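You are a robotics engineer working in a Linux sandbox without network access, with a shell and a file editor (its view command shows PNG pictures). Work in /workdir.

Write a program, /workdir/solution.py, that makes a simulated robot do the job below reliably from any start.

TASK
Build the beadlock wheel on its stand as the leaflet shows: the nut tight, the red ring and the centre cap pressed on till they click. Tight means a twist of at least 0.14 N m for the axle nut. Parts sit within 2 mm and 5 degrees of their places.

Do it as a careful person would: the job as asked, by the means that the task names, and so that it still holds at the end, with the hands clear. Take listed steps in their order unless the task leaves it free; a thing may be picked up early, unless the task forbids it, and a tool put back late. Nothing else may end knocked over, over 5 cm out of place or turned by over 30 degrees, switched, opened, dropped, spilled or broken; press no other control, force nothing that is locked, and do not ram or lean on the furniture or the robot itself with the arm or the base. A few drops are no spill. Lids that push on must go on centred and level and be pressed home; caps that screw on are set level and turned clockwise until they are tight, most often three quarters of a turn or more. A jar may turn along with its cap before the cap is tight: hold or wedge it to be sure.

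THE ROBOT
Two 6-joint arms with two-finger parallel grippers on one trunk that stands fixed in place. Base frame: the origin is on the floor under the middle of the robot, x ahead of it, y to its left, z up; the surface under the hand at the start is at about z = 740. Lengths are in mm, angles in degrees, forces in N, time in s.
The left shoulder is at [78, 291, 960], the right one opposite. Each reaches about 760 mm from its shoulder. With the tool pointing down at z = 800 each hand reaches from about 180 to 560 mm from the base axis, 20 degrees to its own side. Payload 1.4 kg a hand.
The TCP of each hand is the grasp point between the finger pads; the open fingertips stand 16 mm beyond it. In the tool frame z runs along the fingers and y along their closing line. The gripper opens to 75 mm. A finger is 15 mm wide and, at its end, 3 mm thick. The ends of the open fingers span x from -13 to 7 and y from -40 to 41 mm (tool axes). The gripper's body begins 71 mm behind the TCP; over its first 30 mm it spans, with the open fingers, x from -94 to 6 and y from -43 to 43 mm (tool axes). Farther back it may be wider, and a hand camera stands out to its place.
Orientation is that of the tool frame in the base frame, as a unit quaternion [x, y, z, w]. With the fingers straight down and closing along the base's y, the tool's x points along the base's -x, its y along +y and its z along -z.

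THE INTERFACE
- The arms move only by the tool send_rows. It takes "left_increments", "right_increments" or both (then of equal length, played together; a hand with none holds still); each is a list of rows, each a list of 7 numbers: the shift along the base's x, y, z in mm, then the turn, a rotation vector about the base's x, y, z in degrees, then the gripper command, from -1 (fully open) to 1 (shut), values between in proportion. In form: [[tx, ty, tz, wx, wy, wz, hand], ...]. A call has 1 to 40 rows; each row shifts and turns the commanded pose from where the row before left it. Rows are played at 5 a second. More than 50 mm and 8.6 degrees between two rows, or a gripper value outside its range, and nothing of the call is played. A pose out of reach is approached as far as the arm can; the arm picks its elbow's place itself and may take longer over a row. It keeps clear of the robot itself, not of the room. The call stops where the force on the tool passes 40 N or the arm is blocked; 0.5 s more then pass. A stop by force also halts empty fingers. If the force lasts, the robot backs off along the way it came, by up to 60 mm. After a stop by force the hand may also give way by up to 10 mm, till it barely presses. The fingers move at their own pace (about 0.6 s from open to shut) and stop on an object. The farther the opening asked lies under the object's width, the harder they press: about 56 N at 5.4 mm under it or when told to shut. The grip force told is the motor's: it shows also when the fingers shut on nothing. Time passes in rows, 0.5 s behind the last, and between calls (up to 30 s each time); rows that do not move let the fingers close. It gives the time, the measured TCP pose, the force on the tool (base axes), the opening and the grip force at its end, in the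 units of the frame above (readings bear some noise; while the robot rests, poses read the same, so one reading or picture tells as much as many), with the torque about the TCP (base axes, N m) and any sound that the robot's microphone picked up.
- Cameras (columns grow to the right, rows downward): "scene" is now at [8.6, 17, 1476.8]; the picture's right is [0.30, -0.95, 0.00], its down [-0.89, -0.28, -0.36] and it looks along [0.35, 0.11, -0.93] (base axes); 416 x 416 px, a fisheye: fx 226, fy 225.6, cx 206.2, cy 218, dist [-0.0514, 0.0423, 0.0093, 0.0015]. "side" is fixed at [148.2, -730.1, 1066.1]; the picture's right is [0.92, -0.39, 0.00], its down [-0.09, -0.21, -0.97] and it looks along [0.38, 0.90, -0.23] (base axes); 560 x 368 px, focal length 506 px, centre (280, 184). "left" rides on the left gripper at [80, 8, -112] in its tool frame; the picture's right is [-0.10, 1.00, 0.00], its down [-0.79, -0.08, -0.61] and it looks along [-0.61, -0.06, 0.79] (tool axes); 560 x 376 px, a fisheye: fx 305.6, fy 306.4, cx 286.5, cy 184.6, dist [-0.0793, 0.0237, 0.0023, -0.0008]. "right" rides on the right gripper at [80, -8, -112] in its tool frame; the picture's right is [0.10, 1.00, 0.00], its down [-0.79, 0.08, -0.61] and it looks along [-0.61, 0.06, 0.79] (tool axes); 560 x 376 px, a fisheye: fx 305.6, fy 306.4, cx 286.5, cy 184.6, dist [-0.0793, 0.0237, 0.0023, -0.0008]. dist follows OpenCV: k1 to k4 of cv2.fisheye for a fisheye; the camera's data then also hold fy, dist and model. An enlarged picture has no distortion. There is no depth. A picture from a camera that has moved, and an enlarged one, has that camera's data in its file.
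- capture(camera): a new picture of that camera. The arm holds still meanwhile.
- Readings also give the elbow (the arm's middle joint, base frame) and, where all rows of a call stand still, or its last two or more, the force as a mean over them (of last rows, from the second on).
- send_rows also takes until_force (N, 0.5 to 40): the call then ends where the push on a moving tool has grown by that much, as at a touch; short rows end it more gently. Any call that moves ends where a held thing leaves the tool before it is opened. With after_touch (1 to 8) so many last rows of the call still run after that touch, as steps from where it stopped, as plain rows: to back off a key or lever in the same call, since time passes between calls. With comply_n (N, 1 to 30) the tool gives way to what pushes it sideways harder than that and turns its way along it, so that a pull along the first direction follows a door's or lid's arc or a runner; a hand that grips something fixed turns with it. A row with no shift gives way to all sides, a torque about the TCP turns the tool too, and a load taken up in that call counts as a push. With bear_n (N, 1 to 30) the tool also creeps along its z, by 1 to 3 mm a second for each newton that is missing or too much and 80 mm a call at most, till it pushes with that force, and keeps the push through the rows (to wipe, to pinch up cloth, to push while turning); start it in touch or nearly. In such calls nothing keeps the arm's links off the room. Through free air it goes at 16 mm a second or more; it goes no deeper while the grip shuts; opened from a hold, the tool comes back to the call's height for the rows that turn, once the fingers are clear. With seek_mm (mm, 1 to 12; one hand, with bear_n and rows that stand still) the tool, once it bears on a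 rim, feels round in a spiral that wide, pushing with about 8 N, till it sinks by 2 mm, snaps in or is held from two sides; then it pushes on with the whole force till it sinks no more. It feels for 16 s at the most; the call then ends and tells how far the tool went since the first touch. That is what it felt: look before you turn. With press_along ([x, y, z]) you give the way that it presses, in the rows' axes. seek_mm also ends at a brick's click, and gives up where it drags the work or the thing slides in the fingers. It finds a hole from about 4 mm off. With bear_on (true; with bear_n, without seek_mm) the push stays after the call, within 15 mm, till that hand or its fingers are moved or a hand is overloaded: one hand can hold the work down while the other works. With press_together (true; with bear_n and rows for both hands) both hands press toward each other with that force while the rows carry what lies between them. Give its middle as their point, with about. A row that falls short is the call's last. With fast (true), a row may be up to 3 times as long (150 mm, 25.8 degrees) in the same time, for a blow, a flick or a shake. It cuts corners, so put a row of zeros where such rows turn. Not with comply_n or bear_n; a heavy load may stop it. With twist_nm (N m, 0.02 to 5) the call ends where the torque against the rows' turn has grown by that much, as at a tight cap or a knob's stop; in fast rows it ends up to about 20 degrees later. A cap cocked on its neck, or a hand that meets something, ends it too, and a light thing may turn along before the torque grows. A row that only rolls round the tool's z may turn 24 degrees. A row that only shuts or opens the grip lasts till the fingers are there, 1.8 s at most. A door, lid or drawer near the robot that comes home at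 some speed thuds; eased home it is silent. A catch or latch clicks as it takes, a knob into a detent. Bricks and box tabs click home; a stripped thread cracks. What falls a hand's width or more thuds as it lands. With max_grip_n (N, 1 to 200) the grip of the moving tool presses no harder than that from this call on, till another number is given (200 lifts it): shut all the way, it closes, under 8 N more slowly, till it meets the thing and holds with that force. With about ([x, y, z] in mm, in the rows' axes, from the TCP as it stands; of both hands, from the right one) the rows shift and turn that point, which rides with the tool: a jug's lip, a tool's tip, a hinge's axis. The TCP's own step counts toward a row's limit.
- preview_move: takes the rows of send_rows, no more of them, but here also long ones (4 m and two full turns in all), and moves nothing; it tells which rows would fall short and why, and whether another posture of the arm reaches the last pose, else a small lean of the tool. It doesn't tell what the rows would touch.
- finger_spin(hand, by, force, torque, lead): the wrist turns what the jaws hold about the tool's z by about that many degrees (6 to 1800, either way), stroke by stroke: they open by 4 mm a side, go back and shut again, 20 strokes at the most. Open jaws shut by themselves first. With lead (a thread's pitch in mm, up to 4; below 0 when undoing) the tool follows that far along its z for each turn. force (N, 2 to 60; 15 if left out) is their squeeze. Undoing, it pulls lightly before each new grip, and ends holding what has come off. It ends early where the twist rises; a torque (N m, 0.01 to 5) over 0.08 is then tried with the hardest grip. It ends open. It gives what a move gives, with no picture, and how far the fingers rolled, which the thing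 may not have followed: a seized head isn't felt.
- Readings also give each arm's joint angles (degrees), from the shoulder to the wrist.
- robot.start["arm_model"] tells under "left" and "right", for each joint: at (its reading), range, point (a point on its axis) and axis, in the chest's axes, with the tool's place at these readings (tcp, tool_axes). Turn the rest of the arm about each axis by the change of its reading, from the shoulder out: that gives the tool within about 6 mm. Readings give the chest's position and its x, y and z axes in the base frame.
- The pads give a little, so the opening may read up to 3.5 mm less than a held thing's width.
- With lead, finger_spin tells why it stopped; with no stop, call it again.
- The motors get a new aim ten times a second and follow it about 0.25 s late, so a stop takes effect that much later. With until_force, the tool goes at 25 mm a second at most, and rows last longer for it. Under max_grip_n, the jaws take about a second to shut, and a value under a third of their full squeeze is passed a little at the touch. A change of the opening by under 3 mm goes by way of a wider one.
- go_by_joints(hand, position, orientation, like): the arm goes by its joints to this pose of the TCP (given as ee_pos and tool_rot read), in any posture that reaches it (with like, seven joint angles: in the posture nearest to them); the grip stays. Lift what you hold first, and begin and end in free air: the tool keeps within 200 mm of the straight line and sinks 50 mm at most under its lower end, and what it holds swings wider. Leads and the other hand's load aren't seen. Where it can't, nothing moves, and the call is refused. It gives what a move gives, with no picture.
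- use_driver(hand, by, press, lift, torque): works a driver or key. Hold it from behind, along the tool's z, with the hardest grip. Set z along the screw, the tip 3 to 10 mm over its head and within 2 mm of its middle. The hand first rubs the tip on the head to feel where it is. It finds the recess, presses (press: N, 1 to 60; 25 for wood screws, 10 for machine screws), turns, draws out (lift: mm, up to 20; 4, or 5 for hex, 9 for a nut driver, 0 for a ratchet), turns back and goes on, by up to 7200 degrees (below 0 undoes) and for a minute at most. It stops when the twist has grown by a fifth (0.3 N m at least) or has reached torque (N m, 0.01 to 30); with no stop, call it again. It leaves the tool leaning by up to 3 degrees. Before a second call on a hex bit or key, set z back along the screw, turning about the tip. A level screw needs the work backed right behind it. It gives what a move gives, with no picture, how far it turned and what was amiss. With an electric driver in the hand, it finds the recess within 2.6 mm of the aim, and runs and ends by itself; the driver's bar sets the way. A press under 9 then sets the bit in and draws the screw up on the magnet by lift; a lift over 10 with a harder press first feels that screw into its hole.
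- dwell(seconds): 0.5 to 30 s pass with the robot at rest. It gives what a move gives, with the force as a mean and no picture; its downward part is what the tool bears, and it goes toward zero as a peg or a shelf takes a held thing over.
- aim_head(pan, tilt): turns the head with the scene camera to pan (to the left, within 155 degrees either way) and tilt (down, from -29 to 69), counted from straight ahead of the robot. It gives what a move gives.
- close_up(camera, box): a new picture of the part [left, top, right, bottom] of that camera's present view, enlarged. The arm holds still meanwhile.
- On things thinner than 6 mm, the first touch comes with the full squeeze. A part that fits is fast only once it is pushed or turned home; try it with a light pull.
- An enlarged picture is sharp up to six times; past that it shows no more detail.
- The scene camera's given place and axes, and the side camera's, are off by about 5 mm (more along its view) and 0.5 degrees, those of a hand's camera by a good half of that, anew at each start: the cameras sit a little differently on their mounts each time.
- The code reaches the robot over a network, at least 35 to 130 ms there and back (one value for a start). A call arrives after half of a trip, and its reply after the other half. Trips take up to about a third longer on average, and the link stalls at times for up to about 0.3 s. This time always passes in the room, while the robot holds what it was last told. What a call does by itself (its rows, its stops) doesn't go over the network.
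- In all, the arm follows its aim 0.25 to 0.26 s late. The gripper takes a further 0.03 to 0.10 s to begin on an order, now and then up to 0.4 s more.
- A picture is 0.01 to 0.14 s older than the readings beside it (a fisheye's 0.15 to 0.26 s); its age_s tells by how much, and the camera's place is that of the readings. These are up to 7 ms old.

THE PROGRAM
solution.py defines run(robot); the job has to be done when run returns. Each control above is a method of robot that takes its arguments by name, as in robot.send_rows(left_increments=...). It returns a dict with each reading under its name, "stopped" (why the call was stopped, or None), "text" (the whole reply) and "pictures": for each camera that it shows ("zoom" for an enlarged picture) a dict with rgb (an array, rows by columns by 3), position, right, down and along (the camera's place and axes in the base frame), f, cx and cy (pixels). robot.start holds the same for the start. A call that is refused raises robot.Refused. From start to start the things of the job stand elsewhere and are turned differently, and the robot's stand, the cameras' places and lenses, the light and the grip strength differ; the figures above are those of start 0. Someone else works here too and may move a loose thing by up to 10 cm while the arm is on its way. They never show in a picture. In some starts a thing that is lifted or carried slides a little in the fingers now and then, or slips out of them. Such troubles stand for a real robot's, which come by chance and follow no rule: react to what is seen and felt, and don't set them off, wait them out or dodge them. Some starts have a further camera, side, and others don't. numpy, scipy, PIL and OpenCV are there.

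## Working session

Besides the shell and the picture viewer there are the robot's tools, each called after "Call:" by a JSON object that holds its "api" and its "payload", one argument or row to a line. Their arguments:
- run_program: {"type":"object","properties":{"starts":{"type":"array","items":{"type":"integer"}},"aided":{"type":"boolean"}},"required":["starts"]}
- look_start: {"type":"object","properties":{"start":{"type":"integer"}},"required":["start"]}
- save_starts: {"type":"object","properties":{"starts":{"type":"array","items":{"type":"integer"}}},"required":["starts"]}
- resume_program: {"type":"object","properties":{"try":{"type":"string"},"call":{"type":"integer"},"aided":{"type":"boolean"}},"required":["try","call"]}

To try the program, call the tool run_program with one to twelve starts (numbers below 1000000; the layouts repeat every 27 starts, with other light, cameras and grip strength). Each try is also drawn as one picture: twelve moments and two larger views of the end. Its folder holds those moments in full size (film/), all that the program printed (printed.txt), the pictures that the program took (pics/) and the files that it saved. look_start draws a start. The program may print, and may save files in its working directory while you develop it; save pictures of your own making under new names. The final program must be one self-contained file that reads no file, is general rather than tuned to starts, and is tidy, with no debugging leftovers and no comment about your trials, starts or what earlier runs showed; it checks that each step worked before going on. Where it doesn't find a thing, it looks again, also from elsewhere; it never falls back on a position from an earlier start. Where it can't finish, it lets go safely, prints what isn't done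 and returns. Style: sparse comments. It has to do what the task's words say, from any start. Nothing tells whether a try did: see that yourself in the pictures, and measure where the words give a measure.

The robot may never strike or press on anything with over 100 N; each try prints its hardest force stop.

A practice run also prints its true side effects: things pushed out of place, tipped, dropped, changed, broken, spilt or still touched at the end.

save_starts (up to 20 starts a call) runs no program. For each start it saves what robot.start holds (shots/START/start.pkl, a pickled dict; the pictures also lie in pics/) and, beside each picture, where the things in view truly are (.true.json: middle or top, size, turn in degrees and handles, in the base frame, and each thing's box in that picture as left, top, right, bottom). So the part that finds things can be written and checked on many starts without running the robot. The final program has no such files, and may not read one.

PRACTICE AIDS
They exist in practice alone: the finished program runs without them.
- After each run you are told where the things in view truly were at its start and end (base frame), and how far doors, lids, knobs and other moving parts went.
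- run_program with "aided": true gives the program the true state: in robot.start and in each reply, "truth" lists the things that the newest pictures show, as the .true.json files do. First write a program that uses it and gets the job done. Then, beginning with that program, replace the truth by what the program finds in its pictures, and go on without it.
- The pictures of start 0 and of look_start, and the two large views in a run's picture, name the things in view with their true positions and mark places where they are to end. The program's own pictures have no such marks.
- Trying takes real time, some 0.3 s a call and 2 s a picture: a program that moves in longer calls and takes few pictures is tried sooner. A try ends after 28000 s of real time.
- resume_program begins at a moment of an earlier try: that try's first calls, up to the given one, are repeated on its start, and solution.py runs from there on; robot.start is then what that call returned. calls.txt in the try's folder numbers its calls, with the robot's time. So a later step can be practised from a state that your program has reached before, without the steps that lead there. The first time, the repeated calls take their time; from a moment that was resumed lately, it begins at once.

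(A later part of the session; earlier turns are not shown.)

```bash
cd /workdir && cat lg.sh && ./lg.sh 046_start143 160; ls runs/046_start143 | head -100
```

```text
#!/bin/bash
grep -v "fix\|   stand\|   hand\|still\|since\|  lag\|locate" runs/$1*/log.txt -h | cut -c1-${2:-230}
survey -44.75 [ 566.3  -100.57  740.  ] -45.0 0.52
    [ 473.23 -289.08  740.  ] 0.77
    [ 693.78 -147.93  740.  ] 0.66
    [732.9 -35.6 740. ] 0.58
    [580.31  79.   740.  ] 0.67
    [ 461.81 -152.54  740.  ] 0.55
    [447.15 -21.57 740.  ] 0.27
    [ 351.39 -145.25  740.  ] 0.8
    [ 325.26 -195.2   740.  ] 0.51
fingers [-1.69  1.34  1.69] 0.9
anchor [ 5.08  8.67  1.9  -1.56  2.38 -0.46] [-13.48   7.31   0.  ] -45.3 0.57
fingers [ 3.11  0.2  -3.44] 0.89
anchor [ 0.63 -6.99 -0.71  1.8  -0.18 -0.05] [-13.61 -15.14   0.  ] -44.91 0.74
look round [ 566.83 -101.57  740.  ] [ 636.66 -131.96  740.  ] 0.12
look round [538.02 -72.29 740.  ] [444.79 -21.01 740.  ] 0.74
===== hub 0.0 ('sim 31 real 71 cpu 10', {'aim_head': (2, 1), 'capture': (2, 2), 'close_up': (26, 33), 'send_rows': (8, 11)})
plan 9.35 right [90.24 20.  ]
WEAK FIX 1.36
look round [ 325.26 -195.2   740.  ] [ 378.91 -223.24  740.  ] 0.67
plan 7.06 right [27.65 20.  ]
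plan 7.07 right [27.99 20.  ]
above [-0.12 -0.48 -0.21 -0.07 -0.19  0.55] 0.55
down [ 0.41 -0.18  0.68 -0.   -0.41  0.55] [-0.3 -1.   2.3]
gap 13.5 14 [ 0.3  -0.08  0.05 -0.12 -0.4   0.62] [ 1.2  1.2 -0.2]
   grip [-0.37  0.87 -0.    0.27  0.16  1.53] 0.53
 rehearse [2.15 0.91 2.23] 0.58
 rehearse [0.71 0.09 0.79] 0.39
 try [-0.4  -0.33 65.66] 0.34 [-1.4 -0.9  1.7] 
lowered [-0.2  0.3  2.7]
pressed [-0.4  -0.04 26.46] 0.14 [-4.2 -1.   5.3]
on stack [[26.32]
 [ 0.65]]
placed [-0.54 -0.05 26.32] -0.7 0.74 0.65
===== back rim half 0.0 ('sim 94 real 160 cpu 19', {'aim_head': (2, 1), 'capture': (2, 2), 'close_up': (47, 65), 'send_rows': (34, 49)})
plan inf None [None None]
relay 6.98 left [np.float64(-23.01876266836245), 30] [513.27  58.53 740.  ]
plan inf None [None None]
relay 6.86 left [np.float64(-23.276279402398906), 30] [513.27  58.53 740.  ]
above [ 0.64  1.3  -3.36  0.07  0.31  0.06] 3.63
above [ 3.91 -0.59  3.47 -0.25 -0.69  0.44] 5.29
above [-0.56 -0.39  0.55  0.12 -0.19  0.12] 0.9
down [ 0.14 -0.16 -0.39  0.02 -0.03  0.02] [-4.1  1.5  5. ]
gap 54.3 56 [-0.47 -0.59 -1.62  0.08  0.05 -0.02] [-2.   1.8  0. ]
   grip [ 0.52 -0.27  0.   -0.05 -0.02 -0.04] 0.77
plan 10.35 right [38.52 30.  ]
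plan 9.67 right [38.5 30. ]
above [-0.78  0.26 -1.48 -0.03  0.05 -0.25] 1.68
down [ 0.65  0.57  0.61  0.1  -0.2  -0.23] [ 0.5 -1.3  6.3]
gap 54.4 56 [-1.19  0.47 -2.44 -0.12  0.03 -0.23] [-0.7 -1.1  0.4]
   grip [-0.32  1.11  0.01  0.26 -0.13 -0.  ] 0.76
 rehearse [ 1.23 -1.68 -1.3 ] 0.53
 rehearse [-1.41 -0.55 -0.75] 0.28
 rehearse [-1.94  0.91 -0.48] 0.16
 try [-1.36  1.31 50.  ] 0.37 [-3.  -1.3  4.5] 
 wiggle [-1.12 -0.51 40.24] 0.14 [1.2 0.5 1.9] 
lowered [0.7 0.6 1.3]
pressed [-1.06 -0.42 17.48] 0.23 [-1.7 -0.7  6.8]
on stack [[17.7 ]
 [ 0.71]]
placed [-0.15  0.   17.7 ] 0.2 0.18 0.71
===== tyre 0.0 ('sim 203 real 300 cpu 36', {'aim_head': (2, 1), 'capture': (2, 2), 'close_up': (75, 112), 'send_rows': (79, 110)})
plan 9.7 right [ 96.44 -45.  ]
plan 9.35 right [ 96.32 -45.  ]
above [-1.15 -3.52 -2.09 -0.44  0.81  0.01] 2.71
above [-3.99 -2.86 -4.28 -0.56  1.27  0.05] 1.84
down [ 0.61 -0.09  0.34  0.13 -0.05 -0.12] [-9.4 -5.1  4.8]
gap 41.8 43 [ 0.42 -0.72 -1.41  0.19  0.03 -0.02] [ 2.6  1.3 -0.4]
   grip [-0.31 -1.26  1.03  0.31  0.45 -0.  ] 0.78
 rehearse [-4.34  0.78 -2.34] 1.07
 rehearse [-2.26 -0.75 -4.41] 0.83
 rehearse [-1.94 -0.23 -3.39] 0.7
 try [-1.09  0.14 23.55] 0.23 [-1.8  0.4  4.1] 
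 wiggle [-0.83 -0.39 23.36] 0.41 [-2.4 -0.8  3.7] 
pressed [-0.76 -0.49 23.06] 0.4 [-1.9 -0.5  7.5]
pressed [-1.65 -2.16 20.25] 0.78 [-2.6 -2.6  8.1]
lowered [-3.6 -2.   1.6]
pressed [-1.32 -1.99 20.36] 1.12 [0.  1.9 6.1]
on stack [[19.68]
 [ 0.74]]
placed [-0.19 -0.14 19.68] -0.0 0.29 0.74
===== brass ring 0.0 ('sim 269 real 398 cpu 44', {'aim_head': (2, 1), 'capture': (2, 2), 'close_up': (96, 145), 'send_rows': (106, 161)})
plan 4.25 right [35.92 20.  ]
plan 4.24 right [35.76 20.  ]
above [-2.77 -1.31 -0.96 -0.09  0.58  0.16] 3.25
above [-0.27  1.08  1.    0.22  0.47  0.03] 1.62
down [-1.58 -0.13 -1.56  0.13  0.59  0.  ] [1.3 0.  2.2]
gap 50.3 50.7 [-0.72 -0.72 -2.39  0.1   0.57 -0.11] [1.  0.2 0.3]
   grip [-0.44  0.35  0.    0.07 -0.21 -0.01] 0.68
STOPPED stopped in row 7 (right hand): the held thing left the tool; the commanded pose is now the measured one
MISHAP Slipped('a part slipped out of the right hand')
RECOVER [562.35 -98.33 837.58] 0.0
MISHAP StandLost('the stand is not where it was')
RECOVER [ 565.64 -100.61  740.14] 74.7
find stand [ 12.48 -21.     0.    -0.    -0.     1.79] 0.26
MISHAP StandLost('the stand is not where it was')
RECOVER [ 565.64 -100.61  740.14] 74.7
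find stand [-45.63 -29.55   0.     0.     0.   -63.2 ] 0.26
MISHAP StandLost('the stand is not where it was')
RECOVER [ 565.64 -100.61  740.14] 74.7
find stand [-45.81 -29.58  -0.     0.     0.   -64.15] 0.28
MISHAP StandLost('the stand is not where it was')
RECOVER [ 565.64 -100.61  740.14] 74.7
find stand [-1.01 -5.64  0.    0.    0.   -4.21] 0.28
MISHAP StandLost('the stand is not where it was')
RECOVER [ 565.64 -100.61  740.14] 74.7
find stand [ 3.41 -3.36  0.    0.    0.   -4.25] 0.28
MISHAP StandLost('the stand is not where it was')
RECOVER [ 565.64 -100.61  740.14] 74.7
find stand [-45.94 -29.46  -0.    -0.     0.   -63.48] 0.26
MISHAP StandLost('the stand is not where it was')
===== ('sim 356 real 548 cpu 70', {'aim_head': (2, 1), 'capture': (2, 2), 'close_up': (144, 223), 'send_rows': (148, 196), 'go_by_joints': (1, 0)})
01_locate.png
02_locate.png
03_locate.png
04_locate.png
05_locate.png
06_grip.png
07_held.png
08_held.png
09_stand.png
10_held.png
11_stand.png
12_held.png
13_stand.png
14_held.png
15_stand.png
16_held.png
17_stand.png
18_stand.png
19_placed.png
20_locate.png
21_locate.png
22_locate.png
23_locate.png
24_grip.png
25_held.png
26_locate.png
27_locate.png
28_grip.png
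29_held.png
30_held.png
31_stand.png
32_held.png
33_stand.png
34_held.png
35_stand.png
36_held.png
37_stand.png
38_held.png
39_stand.png
40_held.png
41_stand.png
42_held.png
43_stand.png
44_stand.png
45_placed.png
46_locate.png
47_locate.png
48_locate.png
49_grip.png
50_held.png
51_held.png
52_stand.png
53_held.png
54_stand.png
55_held.png
56_stand.png
57_held.png
58_stand.png
59_held.png
60_stand.png
61_held.png
62_stand.png
63_held.png
64_stand.png
65_held.png
66_stand.png
67_held.png
68_stand.png
69_stand.png
70_placed.png
71_locate.png
72_locate.png
73_locate.png
74_grip.png
75_held.png
76_stand.png
77_stand.png
78_stand.png
79_stand.png
80_stand.png
81_stand.png
82_stand.png
83_stand.png
84_stand.png
85_stand.png
86_stand.png
87_stand.png
88_stand.png
89_stand.png
calls.txt
dump.pkl
film
film.png
log.txt
pics
printed.txt
solution.py
```

```bash
cd /workdir && cat job.py
```

```text
class Step:
    """A part, the grip on it, its foot's heights over the table (at first touch, when surely on, when let go, when
    home), and the fingers' opening for pushing on it."""

    def __init__(self, shape, grip, mouth, on, let_go, seat, push=None):
        self.shape, self.name, self.grip, self.push = shape, NAMES[shape], grip, push
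        self.mouth, self.on, self.let_go, self.seat = mouth, on, let_go, seat


STEPS = [Step(HUB, Pinch(14, 32, 17, 27), 73, 67, 25.5, 25.5),
         Step(BACK, Pinch(56, 72, 0, 2, feel=True), 50, 44, 17.5, 17.5),
         Step(TYRE, WallPinch(), 23.5, 22, 19.5, 19.5, push=66),
         Step(BRASS, Pinch(50.7, 66, 17, 21.5), 59.5, 53.5, 47, 30, push=44),
         Step(FRONT, Pinch(43.4, 49, 21, 23, feel=True), 54.5, 48.5, 43.5, 43.5),
         Step(NUT, Pinch(20, 36, 5.5, 9), 73, 69.3, 67.5, 61.3),
         Step(RING, Pinch(58, 72, 0, 2.5, feel=True), 67.5, 66, 64, 64, push=48),
         Step(CAP, Pinch(19, 36, 3, 6), 78.5, 77, 73, 73, push=0)]
THREAD_PITCH, TIGHT, AMPLE_TWIST = 1.0, 0.14, 0.24
PECKS = [(0, 0), (0, 0), (1.2, 0), (-1.2, 0), (0, 1.2), (0, -1.2), (2.4, 0), (-2.4, 0)]


class Job:
    def __init__(self, robot):
        self.robot, self.room = robot, Room()
        self.eyes = Eyes(robot, self.room)
        self.arms = [Arm(robot, "left"), Arm(robot, "right")]
        self.working, self.seen_stand, self.hex_yaw = None, None, None
        self.failed, self.taken_by, self.fast, self.pushes = [], None, False, 0

    def park(self, arm, wider=0):
        if arm.tool.p[2] < TRAVEL - 10:
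            arm.move(aloft(arm.tool), hold=0)
        arm.swing(arm.joints(Pose([215, (325 + wider) * arm.sign, 990], tool_axes(wider * arm.sign, 0))))

    def travel(self, arm, goal):
        way, stopped = arm.tool.to(goal), None
        if np.linalg.norm(way[:2]) > 25 or np.linalg.norm(way[3:]) > 12:
            q = posture(arm, aloft(goal))[0]
            if q is None:
                raise Trouble("a pose is out of the %s arm's reach" % arm.side)
            if arm.tool.p[2] < TRAVEL - 10:
                arm.move(aloft(arm.tool), hold=0)
            stopped = arm.swing(q, 0)
        if stopped or arm.move(goal, hold=2):
            raise Trouble("the %s arm was stopped on its way" % arm.side)

    def use(self, arm):
        """Clears the table for an arm and, the first time, finds how its hand and camera truly stand."""
        if self.working not in (None, arm):
            self.park(self.working)
        self.working, stand = arm, self.room.stand.p
        for back, aside in ((0, 0), (60, 0), (30, 25), (30, -25)):
            if arm in self.eyes.anchored:
                return
            out = np.r_[(stand - arm.kin.pts[0])[:2], 0]
            point = stand - unit(out) * (max(np.linalg.norm(out) - 500, 0) + back) + 140 * UP
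            arm.open_to(75, 0)
            self.travel(arm, Pose(point, tool_axes(arm.bearing(stand) + aside, 20)))
            if self.eyes.fit_fingers(arm):
                self.eyes.anchor(arm)
        if arm not in self.eyes.anchored:
            raise Trouble("the %s hand's camera did not find the stand" % arm.side)

    def landing(self, arm, step, held):
        yaw = self.hex_yaw if step.shape in (BACK, FRONT) else None
        return best_landing(arm, self.room, held, step.grip.opening, self.room.stand.at([0, 0, step.let_go]), yaw)

    def plan(self, step):
        """The arm, heading and lean to take a part with, and a spot to shift it to if that grip can't mount it."""
        room, shape, grip = self.room, step.shape, step.grip

        def direct(place):
            return best_grip(self.arms, room, shape, grip, grip.mounting, place,
                             lambda arm, held: self.landing(arm, step, held)[0] + 0.7 * (arm is not self.working), self.failed)

        cost, *way = direct(room.places[shape])
        note("plan", cost, way[0] and way[0].side, np.array(way[1:]))
        if cost < 14:
            return (*way, None)
        for arm in sorted(self.arms, key=lambda arm: np.linalg.norm(arm.kin.pts[0] - room.places[shape].p)):
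            for spot in room.free_spots(shape, arm)[:12:2]:
                shifted, *first = best_grip([arm], room, shape, grip, grip.leans, room.places[shape],
                                            lambda arm, held: best_landing(arm, room, held, grip.opening, spot)[0], self.failed)
                if shifted < np.inf and direct(Pose(spot))[0] < min(cost, 14):
                    note("relay", shifted, arm.side, first[1:], spot)
                    return (*first, spot)
        if cost == np.inf:
            raise NoGrip("neither arm can take the " + step.name)
        return (*way, None)

    def sight(self, arm, shape, reach):
        """Looks at a part from where the hand stands. Tells whether it lies within `reach` of its known place."""
        self.eyes.fix(arm)
        place = self.eyes.locate(arm, shape, self.room.places[shape], reach)
        if place is None:
            self.find(shape, self.room.places[shape].p)
        else:
            self.room.places[shape] = place
        return place is not None

    def view(self, point):
        """Brings a hand's camera over a point of the table. Gives the arm, or None if neither gets there."""
        ways = []
        for arm, (lean, ahead) in itertools.product(self.arms, {10: 55, 0: 25, 20: 90, 30: 140, -20: -30}.items()):
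            heading = arm.bearing(point)
            tool = Pose(point + turn([0, 0, heading]) @ [-ahead, 0, 150], tool_axes(heading, lean))
            ways.append((pose_cost(arm, self.room, tool, 75, ()) + abs(lean - 5) / 10 + 3 * (arm is not self.working), arm, tool))
        cost, arm, tool = min(ways, key=lambda way: way[0])
        if cost == np.inf:
            return None
        self.use(arm)
        arm.open_to(75, 0)
        self.travel(arm, tool)
        self.eyes.fix(arm)
        return arm

    def scan(self, shape, near, thorough):
        """Searches the table for a part, nearest places first; if thorough, each place from a viewpoint of its own."""
        grid = self.room.layout.at([(x, y, 0) for x in (-170, -40, 90) for y in range(-260, 261, 130)])
        points = [near * [1, 1, 0] + TABLE * UP] + sorted(grid, key=lambda point: np.linalg.norm(point - near))
        unseen = set(range(len(points)))
        for i, point in enumerate(points):
            arm = self.view(point) if thorough or i in unseen else None
            if arm is None:
                continue
            for j in [i] + [j for j in sorted(unseen - {i}) if self.eyes.sees(arm, points[j])]:
                unseen.discard(j)
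                place = self.eyes.look_round(arm, shape, points[j])
                if place is not None:
                    self.room.places[shape] = place
                    return True
        return False

    def find(self, shape, near):
        """Finds a part with the hand cameras. Before a second search, checks that no other part was mistaken for it."""
        places = self.room.places
        places.pop(shape, None)
        if self.scan(shape, near, False):
            return
        for other, place in list(places.items()):
            arm = self.view(place.p)
            if arm is None or self.eyes.locate(arm, other, place, 20) is None:
                del places[other]
        if not self.scan(shape, near, True):
            raise Trouble("the %s is nowhere to be seen" % NAMES[shape])

    def fetch(self, step):
        """Takes a part in a grip that can mount it, and gives the arm."""
        shape, grip, seen_by = step.shape, step.grip, None
        for _ in range(10):
            arm, heading, lean, spot = self.plan(step)
            self.taken_by = arm, heading, lean
            self.use(arm)
            arm.open_to(grip.opening, 0)
            self.travel(arm, grip.tool(self.room.places[shape].p, heading, lean).shifted(UP * (62 - grip.low)))
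            if arm is not seen_by:
                seen_by = arm if self.sight(arm, shape, 20) else None
                continue
            seen_by = None
            if self.grasp(arm, step, heading, lean):
                if spot is None:
                    return arm
                self.set_down(arm, step, spot)
        raise Trouble("the %s could not be taken" % step.name)

    def grasp(self, arm, step, heading, lean):
        room, shape, grip = self.room, step.shape, step.grip
        above = shape.height - grip.low + 8
        goal = grip.tool(room.places[shape].p, heading, lean)
        for _ in range(4):
            if arm.hover(goal, above, grip.slope(goal)):
                raise Trouble("the %s arm was stopped over the %s" % (arm.side, step.name))
            if not self.sight(arm, shape, 6):
                return False
            if shape is HUB:
                heading += sixths(room.places[shape].yaw - heading)
            goal = grip.tool(room.places[shape].p, heading, lean)
            note("above", arm.tool.to(goal.shifted(arm.slope * above)), arm.astray(goal, above))
            if arm.astray(goal, above) < 2.5:
                break
        arm.sink(goal, 1.5 * grip.feel)
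        note("down", arm.tool.to(goal), arm.force)
        arm.relax()
        arm.open_to(0, 4)
        note("gap", arm.gap, grip.width, arm.tool.to(goal), arm.force)
        if abs(arm.gap + 1 - grip.width) > (4 if shape is TYRE else 2.5):
            self.failed.append(self.taken_by)
            arm.open_to(grip.opening, 4)
            return False
        self.eyes.in_grip(arm, shape, room.places[shape])
        del room.places[shape]
        arm.span = arm.gap
        arm.rise(40, hold=2)
        middle = (arm.tool @ arm.taken).at([0, 0, shape.height / 2])
        self.eyes.in_hand(self.eyes.snap(arm, middle, 2 * min(shape.radius, 40) + 50), arm, settled=False)
        return True

    def let_go(self, arm, step):
        arm.relax()
        arm.holding = []
        arm.open_to(min(arm.gap + 1 + min(12, step.grip.opening - arm.gap), 75), 4)
        arm.move(arm.tool.shifted(-25 * arm.tool.R[:, 2] if step.shape is TYRE else 12 * UP), 4, 0)
        arm.move(aloft(arm.tool).shifted(-UP * 15), 15, 2)

    def set_down(self, arm, step, spot):
        held = arm.holding[0][1]
        cost, yaw = best_landing(arm, self.room, held, step.grip.opening, spot)
        if cost == np.inf:
            raise Trouble("the %s can't be put down" % step.name)
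        place = Pose(spot, turn([0, 0, yaw]))
        self.travel(arm, (place @ held.inv()).shifted(UP * 15))
        self.eyes.fix(arm)
        arm.move((place @ held.inv()).shifted(-UP), 4)
        arm.press(3)
        now = arm.tool @ held
        self.room.places[step.shape] = Pose([*now.p[:2], TABLE], turn([0, 0, now.yaw]))
        self.let_go(arm, step)

    def look(self, arm):
        """Looks at the stand, and gives the pose of the held part over it."""
        self.seen_stand = self.eyes.at_stand(arm) or self.eyes.at_stand(arm)
        if self.seen_stand is None:
            raise StandLost("the stand is not where it was")
        return self.seen_stand.inv() @ arm.tool @ arm.holding[0][1] if arm.holding else None

    def over(self, arm, yaw, point):
        return Pose(self.seen_stand.at(point), turn([0, 0, yaw])) @ arm.holding[0][1].inv()

    def line_up(self, arm, yaw, point):
        """Rehearses the dive to a point, stopping short of it, till the part is seen to come down true."""
        for _ in range(3):
            arm.hover(self.over(arm, yaw, point), 7)
            seen = self.look(arm)
            note(" rehearse", seen.p - point - 7 * UP, seen.tilt)
            if np.linalg.norm((seen.p - point)[:2]) < 1.1 and seen.tilt < 2.5:
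                break

    def enter(self, arm, step):
        """Brings the held part down past the point where it first meets the stack."""
        cost, yaw = self.landing(arm, step, arm.holding[0][1])
        if cost == np.inf:
            raise Trouble("the %s can't be mounted from this grip" % step.name)
        self.seen_stand = self.room.stand
        self.travel(arm, self.over(arm, yaw, [0, 0, 92]))
        self.look(arm)
        outward = self.room.stand.R.T @ turn([0, 0, arm.bearing(self.room.stand.p)])
        for peck in PECKS:
            point = outward @ [*peck, step.mouth - 3]
            self.line_up(arm, yaw, point)
            arm.sink(self.over(arm, yaw, point), 1)
            if "snap" in arm.heard:
                return yaw
            seen = self.look(arm)
            note(" try", seen.p, seen.tilt, arm.force, arm.heard)
            if seen.p[2] > step.mouth - 1.5:
                arm.wiggle(1.5, 3 * step.shape.sixfold)
                seen = self.look(arm)
                note(" wiggle", seen.p, seen.tilt, arm.force, arm.heard)
            if step.on < seen.p[2] < step.mouth - 1.5:
                arm.move(self.over(arm, yaw, [0, 0, step.on - 3]), 3, 2)
                seen = self.look(arm)
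                note(" deeper", seen.p, seen.tilt, arm.force, arm.heard)
            if step.on < seen.p[2] < step.mouth + 0.7 and step.shape is TYRE:
                seen = self.press_home(arm, step)
            if seen.p[2] <= step.on:
                return yaw
            if step.shape is not TYRE and 1.2 < abs(seen.p[2] - step.mouth) < 6:
                self.eyes.felt_at(arm, step.mouth - seen.p[2])
        raise Trouble("the %s would not go on" % step.name)

    def mount(self, arm, step):
        """Puts the held part on the stack and lets go. Gives its yaw."""
        arm.heard = ""
        yaw = self.enter(arm, step)
        if step.shape in (RING, CAP):
            self.fast = self.click_home(arm)
        elif step.shape is NUT:
            arm.press(4)
        else:
            arm.move(self.over(arm, yaw, [0, 0, step.let_go]), 5)
            note("lowered", arm.force)
            if step.let_go == step.seat:
                self.press_home(arm, step)
        self.let_go(arm, step)
        return yaw

    def press_home(self, arm, step):
        for force in (5, 7, 10):
            arm.press(force)
            seen = self.look(arm)
            note("pressed", seen.p, seen.tilt, arm.force)
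            if seen.p[2] < step.seat + 2:
                return seen
            arm.wiggle(1.5, 3 * step.shape.sixfold)
        return self.look(arm)

    def clicks(self, arm, forces):
        for force in forces:
            if "snap" not in arm.heard:
                arm.press(force)
                note("press", force, arm.force, arm.heard)
        return "snap" in arm.heard

    def holds(self, arm):
        """Tries the gripped part with a light pull."""
        arm.relax()
        start = arm.tool
        for height in (4, 7, 9):
            arm.move(start.shifted(UP * height), 3, 2)
            note("pull", arm.tool.p[2] - start.p[2], arm.force)
            if arm.tool.p[2] > start.p[2] + 4.5:
                arm.move(start, 3)
                return False
        return True

    def click_home(self, arm):
        """Presses the gripped part on. A click can go unheard, so a pull settles the doubt."""
        for forces in ((4, 9, 14, 19), (10, 17, 23)):
            if self.clicks(arm, forces) or self.holds(arm):
                return True
            arm.press(5)
            arm.wiggle()
        return "snap" in arm.heard

    def on_stack(self, arm, step, yaw=0.0):
        """The pose over the stand of a part that sits on the stack, or None."""
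        room, shape = self.room, step.shape
        room.built.append((shape, Pose([0, 0, step.seat], turn([0, 0, yaw - room.stand.yaw]))))
        try:
            self.look(arm)
        finally:
            room.built.pop()
        stand = self.seen_stand
        pic = self.eyes.snap(arm, stand.at([0, 0, step.seat + shape.height - 5]), 110)
        stack = [(part, stand @ room.stand.inv() @ pose) for part, pose in room.stacked()]
        fits = []
        for z in np.arange(step.seat, step.mouth + 9, 3):
            pose = Pose(stand.at([0, 0, z]), turn([0, 0, yaw]))
            if shape.sixfold and fits:
                pose = best_yaw(pic, shape, pose, stack)
            fits.append(refine(pic, shape, pose, [0.5, 0.5, 2, 1.5, 1.5, 10], stack, widths=COARSE_TO_FINE))
            if fits[-1][1] > 0.58:
                break
        note("on stack", np.array([(stand.local(pose.p)[2], score) for pose, score in fits]).T)
        pose, score = max(fits, key=lambda fit: fit[1] + 0.05 * (fit is fits[0]))
        note("placed", stand.local(pose.p), pose.yaw - yaw, pose.tilt, score)
        show("placed", pic, [(shape, pose)], stack)
        if shape is HUB:
            self.hex_yaw = pose.yaw
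        if shape is BRASS:
            others = [body for body in stack if body[0] is not HUB] + [(shape, pose)]
            hub = best_yaw(pic, HUB, stand @ room.built[0][1], others)
            hub, sure = refine(pic, HUB, hub, [0.5, 0.5, 1, 0.3, 0.3, 5], others)
            self.hex_yaw = hub.yaw if sure > 0.35 else self.hex_yaw
            note("hub", stand.local(hub.p), hub.yaw, sure)
        return stand.inv() @ pose if score > 0.35 else None

    def push(self, step, seen):
        """Pushes a part on the stack home with the fingertips, where it stands highest."""
        tips = Pinch(0, step.push, 0, 1.5)
        top = Pose(self.room.stand.at([0, 0, seen.p[2] + step.shape.height]))
        high = self.room.stand.R @ -seen.R[:, 2]
        across = np.degrees(np.arctan2(high[1], high[0])) + 90

        def cost(way):
            arm, heading, lean = way[1:]
            return (way[0] + 0.7 * (arm is not self.working) + abs(np.sin(np.radians(heading - across))) * seen.tilt
                    + pose_cost(arm, self.room, tips.tool(top.p, heading, lean), step.push, (AXLE,)))

        _, arm, heading, lean = min(grips(self.arms, step.shape, {10: 0, 20: 1, 0: 1, 30: 3}, top), key=cost)
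        self.use(arm)
        arm.open_to(step.push, 0)
        self.travel(arm, tips.tool(top.p + 25 * UP, heading, lean))
        for _ in range(2):
            self.look(arm)
            goal = tips.tool(self.seen_stand.at(top.p - self.room.stand.p), heading, lean)
            arm.hover(goal, 8)
        arm.heard = ""
        arm.sink(goal, 2)
        if step.shape in (RING, CAP):
            self.pushes += 1
            self.fast |= self.clicks(arm, (4, 9, 14, 19, 23)) or self.pushes > 1
        else:
            arm.press(6)
            arm.press(10)
        arm.relax()
        arm.move(aloft(arm.tool).shifted(-UP * 15), 10)
        arm.open_to(step.grip.opening)

    def sweep(self, step):
        """The arm and the lean that can turn the nut farthest at a stroke, and the stroke's first and last headings."""
        foot, ways = self.room.stand.at([0, 0, step.seat]), []
        for arm, (lean, cost) in itertools.product(self.arms, {10: 0, 20: 10, 0: 20, 30: 40}.items()):
            headings = arm.bearing(foot) + np.arange(100, -101, -10)
            free = [pose_cost(arm, self.room, step.grip.tool(foot, heading, lean), 30, (AXLE,)) < 9.5 for heading in headings]
            for ok, run in itertools.groupby(zip(free, headings), key=lambda pair: pair[0]):
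                span = [heading for _, heading in run]
                if ok and len(span) > 4:
                    ways.append((span[0] - span[-1] - cost - 40 * (arm is not self.working), arm, lean, span[0], span[-1]))
        if not ways:
            raise Trouble("neither arm can turn the nut")
        return max(ways, key=lambda way: way[0])[1:]

    def arc(self, arm, step, lean, z, first, last, stride):
        """Joint angles for the hand as it turns round the axle."""
        path = []
        for heading in np.linspace(first, last, int(np.ceil(abs(last - first) / stride)) + 1)[1:]:
            path.append(arm.joints(step.grip.tool(self.seen_stand.at([0, 0, z]), heading, lean), path[-1] if path else None))
        return path

    def stroke(self, arm, step, lean, z, first, last, squeeze, stride):
        """Grips the nut, and gives the aims that turn it while bearing on it lightly."""
        arm.move(step.grip.tool(self.seen_stand.at([0, 0, z]), first, lean), hold=0)
        arm.open_to(0, 5, max_grip_n=squeeze)
        push = arm.give(-UP * 3)
        return [aim + push for aim in arm.leads(self.arc(arm, step, lean, z - 0.5, first, last, stride))]

    def back_stroke(self, arm, step, lean, z, first, last):
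        arm.open_to(30, 2)
        arm.send(arm.leads(self.arc(arm, step, lean, z, last, first, 16)), 2, fast=True)

    def screw(self, step, z):
        """Runs the nut down with a light grip, which slips before it can do harm, and then tightens it."""
        arm, lean, first, last = self.sweep(step)
        note("sweep", arm.side, lean, first - last)
        self.use(arm)
        arm.open_to(30, 0)
        self.travel(arm, step.grip.tool(self.room.stand.at([0, 0, z + 25]), first, lean))
        self.look(arm)
        arm.hover(step.grip.tool(self.seen_stand.at([0, 0, z]), first, lean), 8)
        self.look(arm)
        arm.sink(step.grip.tool(self.seen_stand.at([0, 0, z]), first, lean))
        advance, idle, running = THREAD_PITCH * (first - last) / 360, 0, []
        while z > step.seat + 0.7:
            before = z
            for _ in range(int(np.clip((z - step.seat) / advance, 1, 5))):
                arm.send(self.stroke(arm, step, lean, z, first, last, 14, 12), 3, fast=True)
                note("stroke", z, arm.gap, arm.force, arm.torque, arm.aim - arm.q)
                running.append(arm.twist)
                z -= advance
                self.back_stroke(arm, step, lean, z, first, last)
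            z = self.nut_height(arm, z, before)
            idle = idle + 1 if z > before - 0.2 else 0
            if idle and z < step.seat + 1.5:
                break
            if idle > 1:
                raise Trouble("the nut does not run down its thread")
        self.tighten(arm, step, lean, first, last, max(np.median(running or [0.13]), 0.08))
        self.let_go(arm, step)

    def tighten(self, arm, step, lean, first, last, friction):
        """Turns on with the full grip, a little at a time, till the twist beyond the wrist's friction is ample."""
        most = 0.0
        for _ in range(int(900 / (first - last)) + 1):
            aims = self.stroke(arm, step, lean, step.seat + 0.2, first, last, 200, 6)
            while aims:
                count = 3 if most < TIGHT else 2
                arm.send(aims[:count], 3)
                aims, most = aims[count:], max(most, arm.twist - friction)
                note("twist", arm.torque, arm.gap, (arm.aim - arm.q)[5], arm.heard, arm.twist - friction)
                if most > AMPLE_TWIST:
                    return
            arm.relax()
            self.back_stroke(arm, step, lean, step.seat, first, last)
        if most < 1.3 * TIGHT:
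            raise Trouble("the nut would not tighten")

    def nut_height(self, arm, low, high):
        self.look(arm)
        stand = self.seen_stand
        pic = self.eyes.snap(arm, stand.at([0, 0, low + 10]), 60)
        stack = [(part, stand @ at) for part, at in self.room.built]
        pose, score = max((refine(pic, NUT, Pose(stand.at([0, 0, z])), [0.4, 0.4, 2, 0.5, 0.5, 0], stack, widths=COARSE_TO_FINE)
                           for z in (low - 3, low - 1.5, low, high)), key=lambda fit: fit[1])
        note("  nut", stand.local(pose.p), score)
        show("nut", pic, [(NUT, pose)], stack)
        if score < 0.3:
            raise Trouble("the nut is not seen on the axle")
        return stand.local(pose.p)[2]

    def finish(self, step, seen):
        """Brings a part that sits on the stack home. Tells whether it is."""
        shape = step.shape
        if shape is NUT and seen.p[2] < step.let_go + 2 and seen.tilt < 5:
            self.screw(step, seen.p[2])
            return True
        home = seen.p[2] < step.seat + 2 and seen.tilt < 3
        if home and (self.fast or shape not in (RING, CAP)):
            return True
        if step.push is not None and seen.p[2] < (step.let_go if shape is BRASS else step.mouth + 3):
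            self.push(step, seen)
        else:
            self.room.places[shape] = self.room.stand @ Pose(seen.p, turn([0, 0, seen.yaw]))
        return False

    def recover(self, step, mishap):
        """Frees the hand after a mishap. Gives where the part was last."""
        arm, room = self.working, self.room
        last = (arm.tool @ arm.holding[0][1]).p if arm.holding else room.places.get(step.shape, room.stand).p
        note("RECOVER", last, arm.gap)
        self.fast |= "snap" in arm.heard
        if self.taken_by and not isinstance(mishap, Slipped):
            self.failed.append(self.taken_by)
        if arm.holding and not isinstance(mishap, Slipped):
            self.put_aside(arm, step)
        else:
            arm.holding = []
            arm.open_to(max(step.grip.opening, arm.gap), max_grip_n=200)
            arm.move(aloft(arm.tool), 10)
        if isinstance(mishap, StandLost):
            self.view(room.stand.p)
            self.eyes.find_stand(self.working)
        if isinstance(mishap, NoGrip):
            self.find(step.shape, last)
        return last

    def put_aside(self, arm, step):
        arm.relax()
        arm.move(aloft(arm.tool), 8)
        spots = [(best_landing(arm, self.room, arm.holding[0][1], step.grip.opening, spot)[0] + 0.1 * i, spot)
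                 for i, spot in enumerate(self.room.free_spots(step.shape, arm)[:20])]
        if not spots:
            raise Trouble("there is no room to put the %s down" % step.name)
        self.set_down(arm, step, min(spots, key=lambda spot: spot[0])[1])

    def build(self, step):
        """Gets one part home, whatever state a mishap has left it in."""
        room, shape = self.room, step.shape
        self.failed, self.taken_by, self.fast, self.pushes = [], None, False, 0
        for arm in self.arms:
            arm.heard = ""
        last, yaw, mishap = room.stand.p, 0.0, None
        for _ in range(8):
            try:
                if mishap:
                    trouble, mishap = mishap, None
                    last = self.recover(step, trouble)
                    if shape not in room.places and np.linalg.norm((last - room.stand.p)[:2]) < 70:
                        self.view(room.stand.p)
                if shape in room.places:
                    yaw, last = self.mount(self.fetch(step), step), room.stand.p
                seen = self.on_stack(self.working, step, yaw) if np.linalg.norm((last - room.stand.p)[:2]) < 70 else None
                if seen is None:
                    self.find(shape, last)
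                elif self.finish(step, seen):
                    room.built.append((shape, Pose([0, 0, step.seat], turn([0, 0, seen.yaw]))))
                    return
            except (Trouble, self.robot.Refused) as trouble:
                note("MISHAP", repr(trouble))
                mishap = trouble
        raise mishap or Trouble("the %s would not go home" % step.name)

    def begin(self):
        """Surveys the table with the hands in two places, since they hide some of it, and finds the rest from close by."""
        pics = self.eyes.head_views(10)
        for pan, wider in ((10, 0), (25, 14), (-10, 14)):
            for arm in self.arms:
                self.park(arm, wider)
            pics += self.eyes.head_views(pan)
            if self.eyes.survey(pics):
                break
        else:
            raise Trouble("the stand is nowhere to be seen")
        for arm in sorted(self.arms, key=lambda arm: np.linalg.norm(arm.kin.pts[0] - self.room.stand.p)):
            with contextlib.suppress(Trouble):
                self.use(arm)
        for step in STEPS * 2:
            if step.shape not in self.room.places:
                self.find(step.shape, self.room.stand.p)

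    def leave(self):
        """Puts down what a hand still holds, and takes the hands away."""
        arm = self.working
        if arm is None:
            return
        if arm.holding:
            try:
                self.put_aside(arm, next(step for step in STEPS if step.shape is arm.holding[0][0]))
            except (Trouble, self.robot.Refused) as trouble:
                print("A part could not be put down:", trouble)
        arm.open_to(min(arm.gap + 10, 75))
        self.park(arm)


def run(robot):
    job, todo = Job(timed(robot)), list(STEPS)
    try:
        job.begin()
        while todo:
            note("=====", todo[0].name, robot.start["time"], timed.report())
            job.build(todo[0])
            todo.pop(0)
        print("The wheel is built.")
    except (Trouble, robot.Refused) as trouble:
        print("Not done: %s (%s)." % (", ".join(step.name for step in todo), trouble))
    job.leave()
    note("=====", timed.report())
```

```bash
cd /workdir && cat bench.py
```

```text
MAT_HUE = np.array([-0.11, 0, 0.07])


class Eyes:
    """Finds things with the hand cameras, which are placed in the room by the mat's grid."""

    def __init__(self, robot, room):
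        self.robot, self.room = robot, room
        self.mat, self.anchored = None, []
        self.tints = dict.fromkeys(("scene", "left", "right"), np.zeros(3))

    def enlarged(self, camera, u, v, half):
        reply = self.robot.close_up(camera=camera, box=[u - half, v - half, u + half, v + half])
        return Picture(reply["pictures"]["zoom"], self.tints[camera])

    def head_views(self, pan):
        """Enlarged pictures from the head that together cover the table."""
        self.robot.aim_head(pan=pan, tilt=58)
        head = Picture(self.robot.capture(camera="scene")["pictures"]["scene"])
        grey_plate = np.array([(x, y, SHOULDER_PLATE[2]) for x in range(70, 141, 10) for y in range(-150, 151, 15)])
        self.tints["scene"] = head.balance(grey_plate, 0)
        middles = head.pixels(list(itertools.product((300, 600), (-290, -40, 210, 480), [TABLE])))
        return [self.enlarged("scene", int(u), int(v), 50) for u, v in np.clip(middles, 50, len(head.rgb) - 50)]

    def survey(self, pics):
        """Finds the stand and as many parts as it can in the head's pictures."""
        room = self.room
        heading = grid_heading(pics)
        stand, score = search(pics, STAND, np.array([450, 80, TABLE]), 480, yaws=(heading, heading + 90))
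        note("survey", heading, stand and stand.p, stand and stand.yaw, score)
        if score < 0.3:
            return False
        room.layout = room.stand = self.mat = stand @ Pose([0, 0, 0], turn([0, 0, 180 * (stand.R[0, 0] < 0)]))
        for shape in (RING, NUT, TYRE, BACK, FRONT, BRASS, CAP, HUB):
            pose, score = search(pics, shape, stand.p, 330, room)
            note("   ", pose and pose.p, score)
            if score > (0.3 if shape is HUB else 0.43):
                room.places[shape] = pose
        return True

    def snap(self, arm, point, size):
        """An enlarged hand picture, about `size` mm wide at a point."""
        cam = arm.lens.placed(arm.tool @ arm.mount)
        h, w = cam.rgb.shape[:2]
        half = int(np.clip(size / 2 * cam.f[0] / np.linalg.norm(point - cam.p), 47, h / 2 - 1))
        u, v = (int(c) for c in np.clip(cam.pixels(point), half, [w - half, h - half]))
        pic = self.enlarged(arm.side, u, v, half)
        pic.mount = arm.mount @ (arm.told @ arm.nominal).inv() @ pic.pose
        pic.mark_fingers(pic.mount, arm.gap)
        dump(pic, arm, self)
        return pic.placed(arm.tool @ pic.mount)

    def fit_fingers(self, arm):
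        """Finds how the camera sits on the hand by the outline of the open fingers."""
        pic = self.snap(arm, arm.tool.p, 150)
        pic, pic.hand = pic.placed(pic.mount), None
        lines = [(FINGER_OUTLINE + [0, arm.gap / 2, 0]) * [1, side, 1] for side in (-1, 1)]
        fingers = Shape([(0, 0), (1, 0), (1, 1)], [], marks=np.vstack([segment(a, b, 0.5) for c in lines for a, b in zip(c, c[1:])]))
        _, uv, normal = pic.visible(fingers, Pose([0, 0, 0]))
        px = pic.f[0] / 150
        fits = [refine(pic, fingers, Pose(pic.R @ np.r_[shift / px, 0]), [4, 4, 4, 0.2, 0.2, 0.2], widths=COARSE_TO_FINE)
                for shift, _ in pic.slides(uv, normal, 9 * px)]
        pose, score = max(fits, key=lambda fit: fit[1])
        note("fingers", pose.p, score)
        if score > 0.55:
            arm.mount = arm.mount.shifted(-pose.p)
        return score > 0.55

    def covered(self, pic, arm):
        """The pixels where known things hide the mat."""
        room, mask = self.room, pic.hand[2].copy()
        hulls = [room.stand.at(list(itertools.product((-59, 59), (-66, 66), (0, 13))))]
        bodies = [*room.places.items(), *room.stacked(), *[(shape, arm.tool @ pose) for shape, pose in arm.holding]]
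        hulls += [pose.at(np.vstack([circle(shape.radius + 3, z, gap=20)[:, :3] for z in (0, shape.height)])) for shape, pose in bodies]
        for pts in hulls:
            if ((pts - pic.p) @ pic.R[:, 2]).min() > 10:
                cv2.fillConvexPoly(mask, cv2.convexHull(pic.pixels(pts).round().astype(np.int32)), 1)
        return mask > 0

    def wide_views(self, arm):
        """Wide hand pictures: the middle of the view, then its sides, first the one toward the stand."""
        cam = arm.lens.placed(arm.tool @ arm.mount)
        middle, *sides = cam.p + 200 * cam.rays([(286, 130), (170, 130), (400, 130)])
        yield self.snap(arm, middle, 400)
        for point in sorted(sides, key=lambda point: np.linalg.norm(point - self.room.stand.p)):
            yield self.snap(arm, point, 150)

    def by_grid(self, pic, arm):
        found = grid_pose(pic, self.mat, self.covered(pic, arm))
        if found is None or np.trace(found[1][:3, :3]) > 2.0 ** 2:
            return None
        return found[0], found[1] + np.diag([0.1, 0.1, 0.1, 0.03, 0.03, 0.03]) ** 2

    def anchor(self, arm):
        """Ties an arm to the mat's squares by the stand."""
        room, fits = self.room, []
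        round_stand = room.stand.at([(x, y, 0) for x in range(-120, 61, 10) for y in range(-120, 121, 10) if max(-x, abs(y)) > 75])
        for wide in self.wide_views(arm):
            self.tints[arm.side] = wide.balance(round_stand, MAT_HUE)
            found = self.by_grid(wide, arm)
            if found:
                close = self.snap(arm, room.stand.at([0, 0, 25]), 230)
                stand, score = find_upright(close.placed(found[0] @ wide.pose.inv() @ close.pose), room.stack(), room.stand, 45, count=5)
                note("anchor", wide.pose.to(found[0]), stand.p - room.stand.p, stand.yaw, score)
                fits.append((score, stand, wide.mount, *found))
                if score > 0.52:
                    break
        arm.cal.come_to(arm.q)
        for score, stand, mount, seen, noise in sorted(fits, key=lambda fit: -fit[0]):
            shift = (room.stand.p - stand.p) * [1, 1, 0]
            if self.anchored:
                shift = self.mat.R @ (np.round(shift @ self.mat.R / PITCH) * PITCH)
            if score > 0.35 and arm.cal.learn(arm.q, mount, seen.shifted(shift), noise):
                self.mat, room.stand = self.mat if self.anchored else self.mat.shifted(shift), stand.shifted(shift)
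                self.anchored.append(arm)
                return

    def learn_from(self, pic, arm):
        found = self.by_grid(pic, arm)
        if not found:
            return False
        seen, noise = found
        weight = np.linalg.inv(arm.cal.spread(arm.q, seen.p) + noise)
        options = [seen.shifted(self.mat.R @ [i * PITCH, j * PITCH, 0]) for i in (-1, 0, 1) for j in (-1, 0, 1)]
        seen = min(options, key=lambda pose: pic.pose.to(pose) @ weight @ pic.pose.to(pose))
        note("   fix", pic.pose.to(seen), round(pic.pose.to(seen) @ weight @ pic.pose.to(seen)), np.sqrt(np.diag(noise)[:3]))
        return arm.cal.learn(arm.q, pic.mount, seen, noise)

    def fix(self, arm):
        """Finds where the hand truly is."""
        arm.cal.come_to(arm.q)
        for pic in self.wide_views(arm):
            self.learn_from(pic, arm)
            if arm.cal.spread(arm.q, arm.tool.p)[2, 2] < 0.4 ** 2:
                return
        note("WEAK FIX", arm.cal.spread(arm.q, arm.tool.p)[2, 2] ** .5)

    def locate(self, arm, shape, pose, reach):
        """The pose of an upright part on the table near where it is thought to be, or None."""
        pic = self.snap(arm, pose.at([0, 0, shape.height / 2]), 2 * (shape.radius + reach) + 16)
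        others = [(other, at) for other, at in self.room.places.items() if other is not shape] + self.room.stacked()
        pose, score = find_upright(pic, shape, pose, reach, others)
        note("   locate", pose.p, pose.yaw, score, has_colour(pic, shape, pose))
        show("locate", pic, [(shape, pose)], others)
        return pose if score > 0.3 else None

    def sees(self, arm, point):
        cam = arm.lens.placed(arm.tool @ arm.mount)
        u, v = cam.pixels(point)
        return 70 < u < 490 and 15 < v < 160 and np.linalg.norm(point - cam.p) < 1.9 * (cam.p[2] - TABLE)

    def look_round(self, arm, shape, point):
        """Searches the table round a point for a part."""
        pic = self.snap(arm, point, 190 + 2 * shape.radius)
        pose, score = search([pic], shape, point, 135, self.room)
        note("look round", point, None if pose is None else pose.p, score)
        return self.locate(arm, shape, pose, 8) if score > 0.3 else None

    def in_grip(self, arm, shape, pose):
        """Measures how a part that still stands on its ground lies between the shut fingers."""
        self.fix(arm)
        pic = self.snap(arm, pose.at([0, 0, shape.height / 2]), 2 * min(shape.radius, 40) + 50)
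        across = arm.tool.R[:, 1]
        if shape is not TYRE:
            pose = pose.shifted(across * (across @ (arm.tool.p - pose.at([0, 0, shape.height / 2]))))
        seen, score = fit_near(pic, shape, [pose], pose, [2, 2, 0.02, 1, 1, 5] if shape is not TYRE else [3, 3, 2, 5, 5, 0], (), 4)
        note("   grip", pose.to(seen), score)
        show("grip", pic, [(shape, seen)])
        arm.taken = arm.tool.inv() @ (seen if score > 0.3 else pose)
        arm.holding = [(shape, arm.taken)]

    def in_hand(self, pic, arm, others=(), settled=True):
        """Brings the pose of the held part in the tool's frame up to date. Gives the fit's score."""
        (shape, held), tool = arm.holding[0], pic.pose @ pic.mount.inv()
        pose, pinch = tool @ held, tool.at([0, 0, 9])
        best = fit_near(pic, shape, [pose], pose, [0.6, 0.4, 0.5, 0.8, 1.2, 1], others, 2, tool.R)
        if shape is TYRE:
            turns = [(a, b, 0) for a in range(-40, 41, 8) for b in (-8, 0, 8)] if not settled else [(4, 0, 0), (-4, 0, 0)]
        else:
            turns = [(0, b, 0) for b in ((-20, -10, 10, 20) if not settled else (-7, 7))]
        guesses = [pose] + [pose.turned(tool.R @ a, pinch) for a in turns]
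        loose = fit_near(pic, shape, guesses, None, [4, 3, 4, 6, 6, 6] if shape is TYRE else [1, 1, 1, 2, 6, 6], others, 8, tool.R)
        note("   hand", held.to(tool.inv() @ best[0]), best[1], held.to(tool.inv() @ loose[0]), loose[1])
        turned = np.linalg.norm(best[0].to(loose[0])[3:])
        pose, score = loose if loose[1] > best[1] + 0.05 + min(0.015 * turned, 0.15) else best
        if shape is not TYRE:
            # One picture tells little of depth, so the gripped spot is taken to slide straight down only.
            first = tool @ arm.taken
            spot = [0, 0, np.clip(first.local(pinch)[2], 0, shape.height)]
            ray = pose.at(spot) - pic.p
            pose = pose.shifted(ray * ((first.at(spot) - pose.at(spot))[:2] @ ray[:2]) / (ray[:2] @ ray[:2]))
            note("      since grip", first.to(pose))
        show("held", pic, [(shape, pose)], others)
        if score > 0.25:
            arm.holding = [(shape, tool.inv() @ pose)]
        return score

    def felt_at(self, arm, higher):
        """Moves the held part's pose along the line of sight, where touch shows it to be higher than it seemed."""
        shape, held = arm.holding[0]
        ray = held.p - arm.mount.p
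        shift = ray * higher / (arm.tool.R @ ray)[2]
        arm.taken, arm.holding = arm.taken.shifted(shift), [(shape, held.shifted(shift))]
        note("felt", shift)

    def at_stand(self, arm):
        """One look at the stand and at what the hand holds over it: the stand's pose as this arm sees it, or None."""
        room = self.room
        pic = self.snap(arm, room.stand.at([0, 0, 45]), 175)
        arm.cal.come_to(arm.q)
        sure = self.learn_from(pic, arm)
        pic = pic.placed(arm.tool @ pic.mount)
        if arm.holding:
            self.in_hand(pic, arm, room.stacked())
        others = [(shape, arm.tool @ pose) for shape, pose in arm.holding]
        stack = room.stack()
        stand, score = fit_near(pic, stack, [room.stand], room.stand, [3, 3, 0.2, 0.05, 0.05, 1] if sure else [3, 3, 1, 0.2, 0.2, 1], others, 8)
        if sure:
            still = refine(pic, stack, room.stand, [0.2, 0.2, 0.1, 0.02, 0.02, 0.1], others, widths=COARSE_TO_FINE[2:])
            note("   still", room.stand.to(still[0]), still[1], room.stand.to(stand), score)
            if score < max(still[1] + 0.08, 0.35):
                stand, score = still
            else:
                room.stand = stand
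        note("   stand", room.stand.to(stand), score, sure)
        show("stand", pic, [(stack, stand)], others)
        return stand if score > 0.25 else None

    def find_stand(self, arm):
        """Searches for the stand round its last place."""
        room = self.room
        self.fix(arm)
        pic = self.snap(arm, room.stand.p, 400)
        stack = room.stack()
        stand, score = max((find_upright(pic, stack, room.stand.turned([0, 0, yaw], room.stand.p), 115, room.places.items())
                            for yaw in range(-60, 61, 12)), key=lambda fit: fit[1])
        note("find stand", room.stand.to(stand), score)
        if score > 0.3:
            room.stand = stand
```

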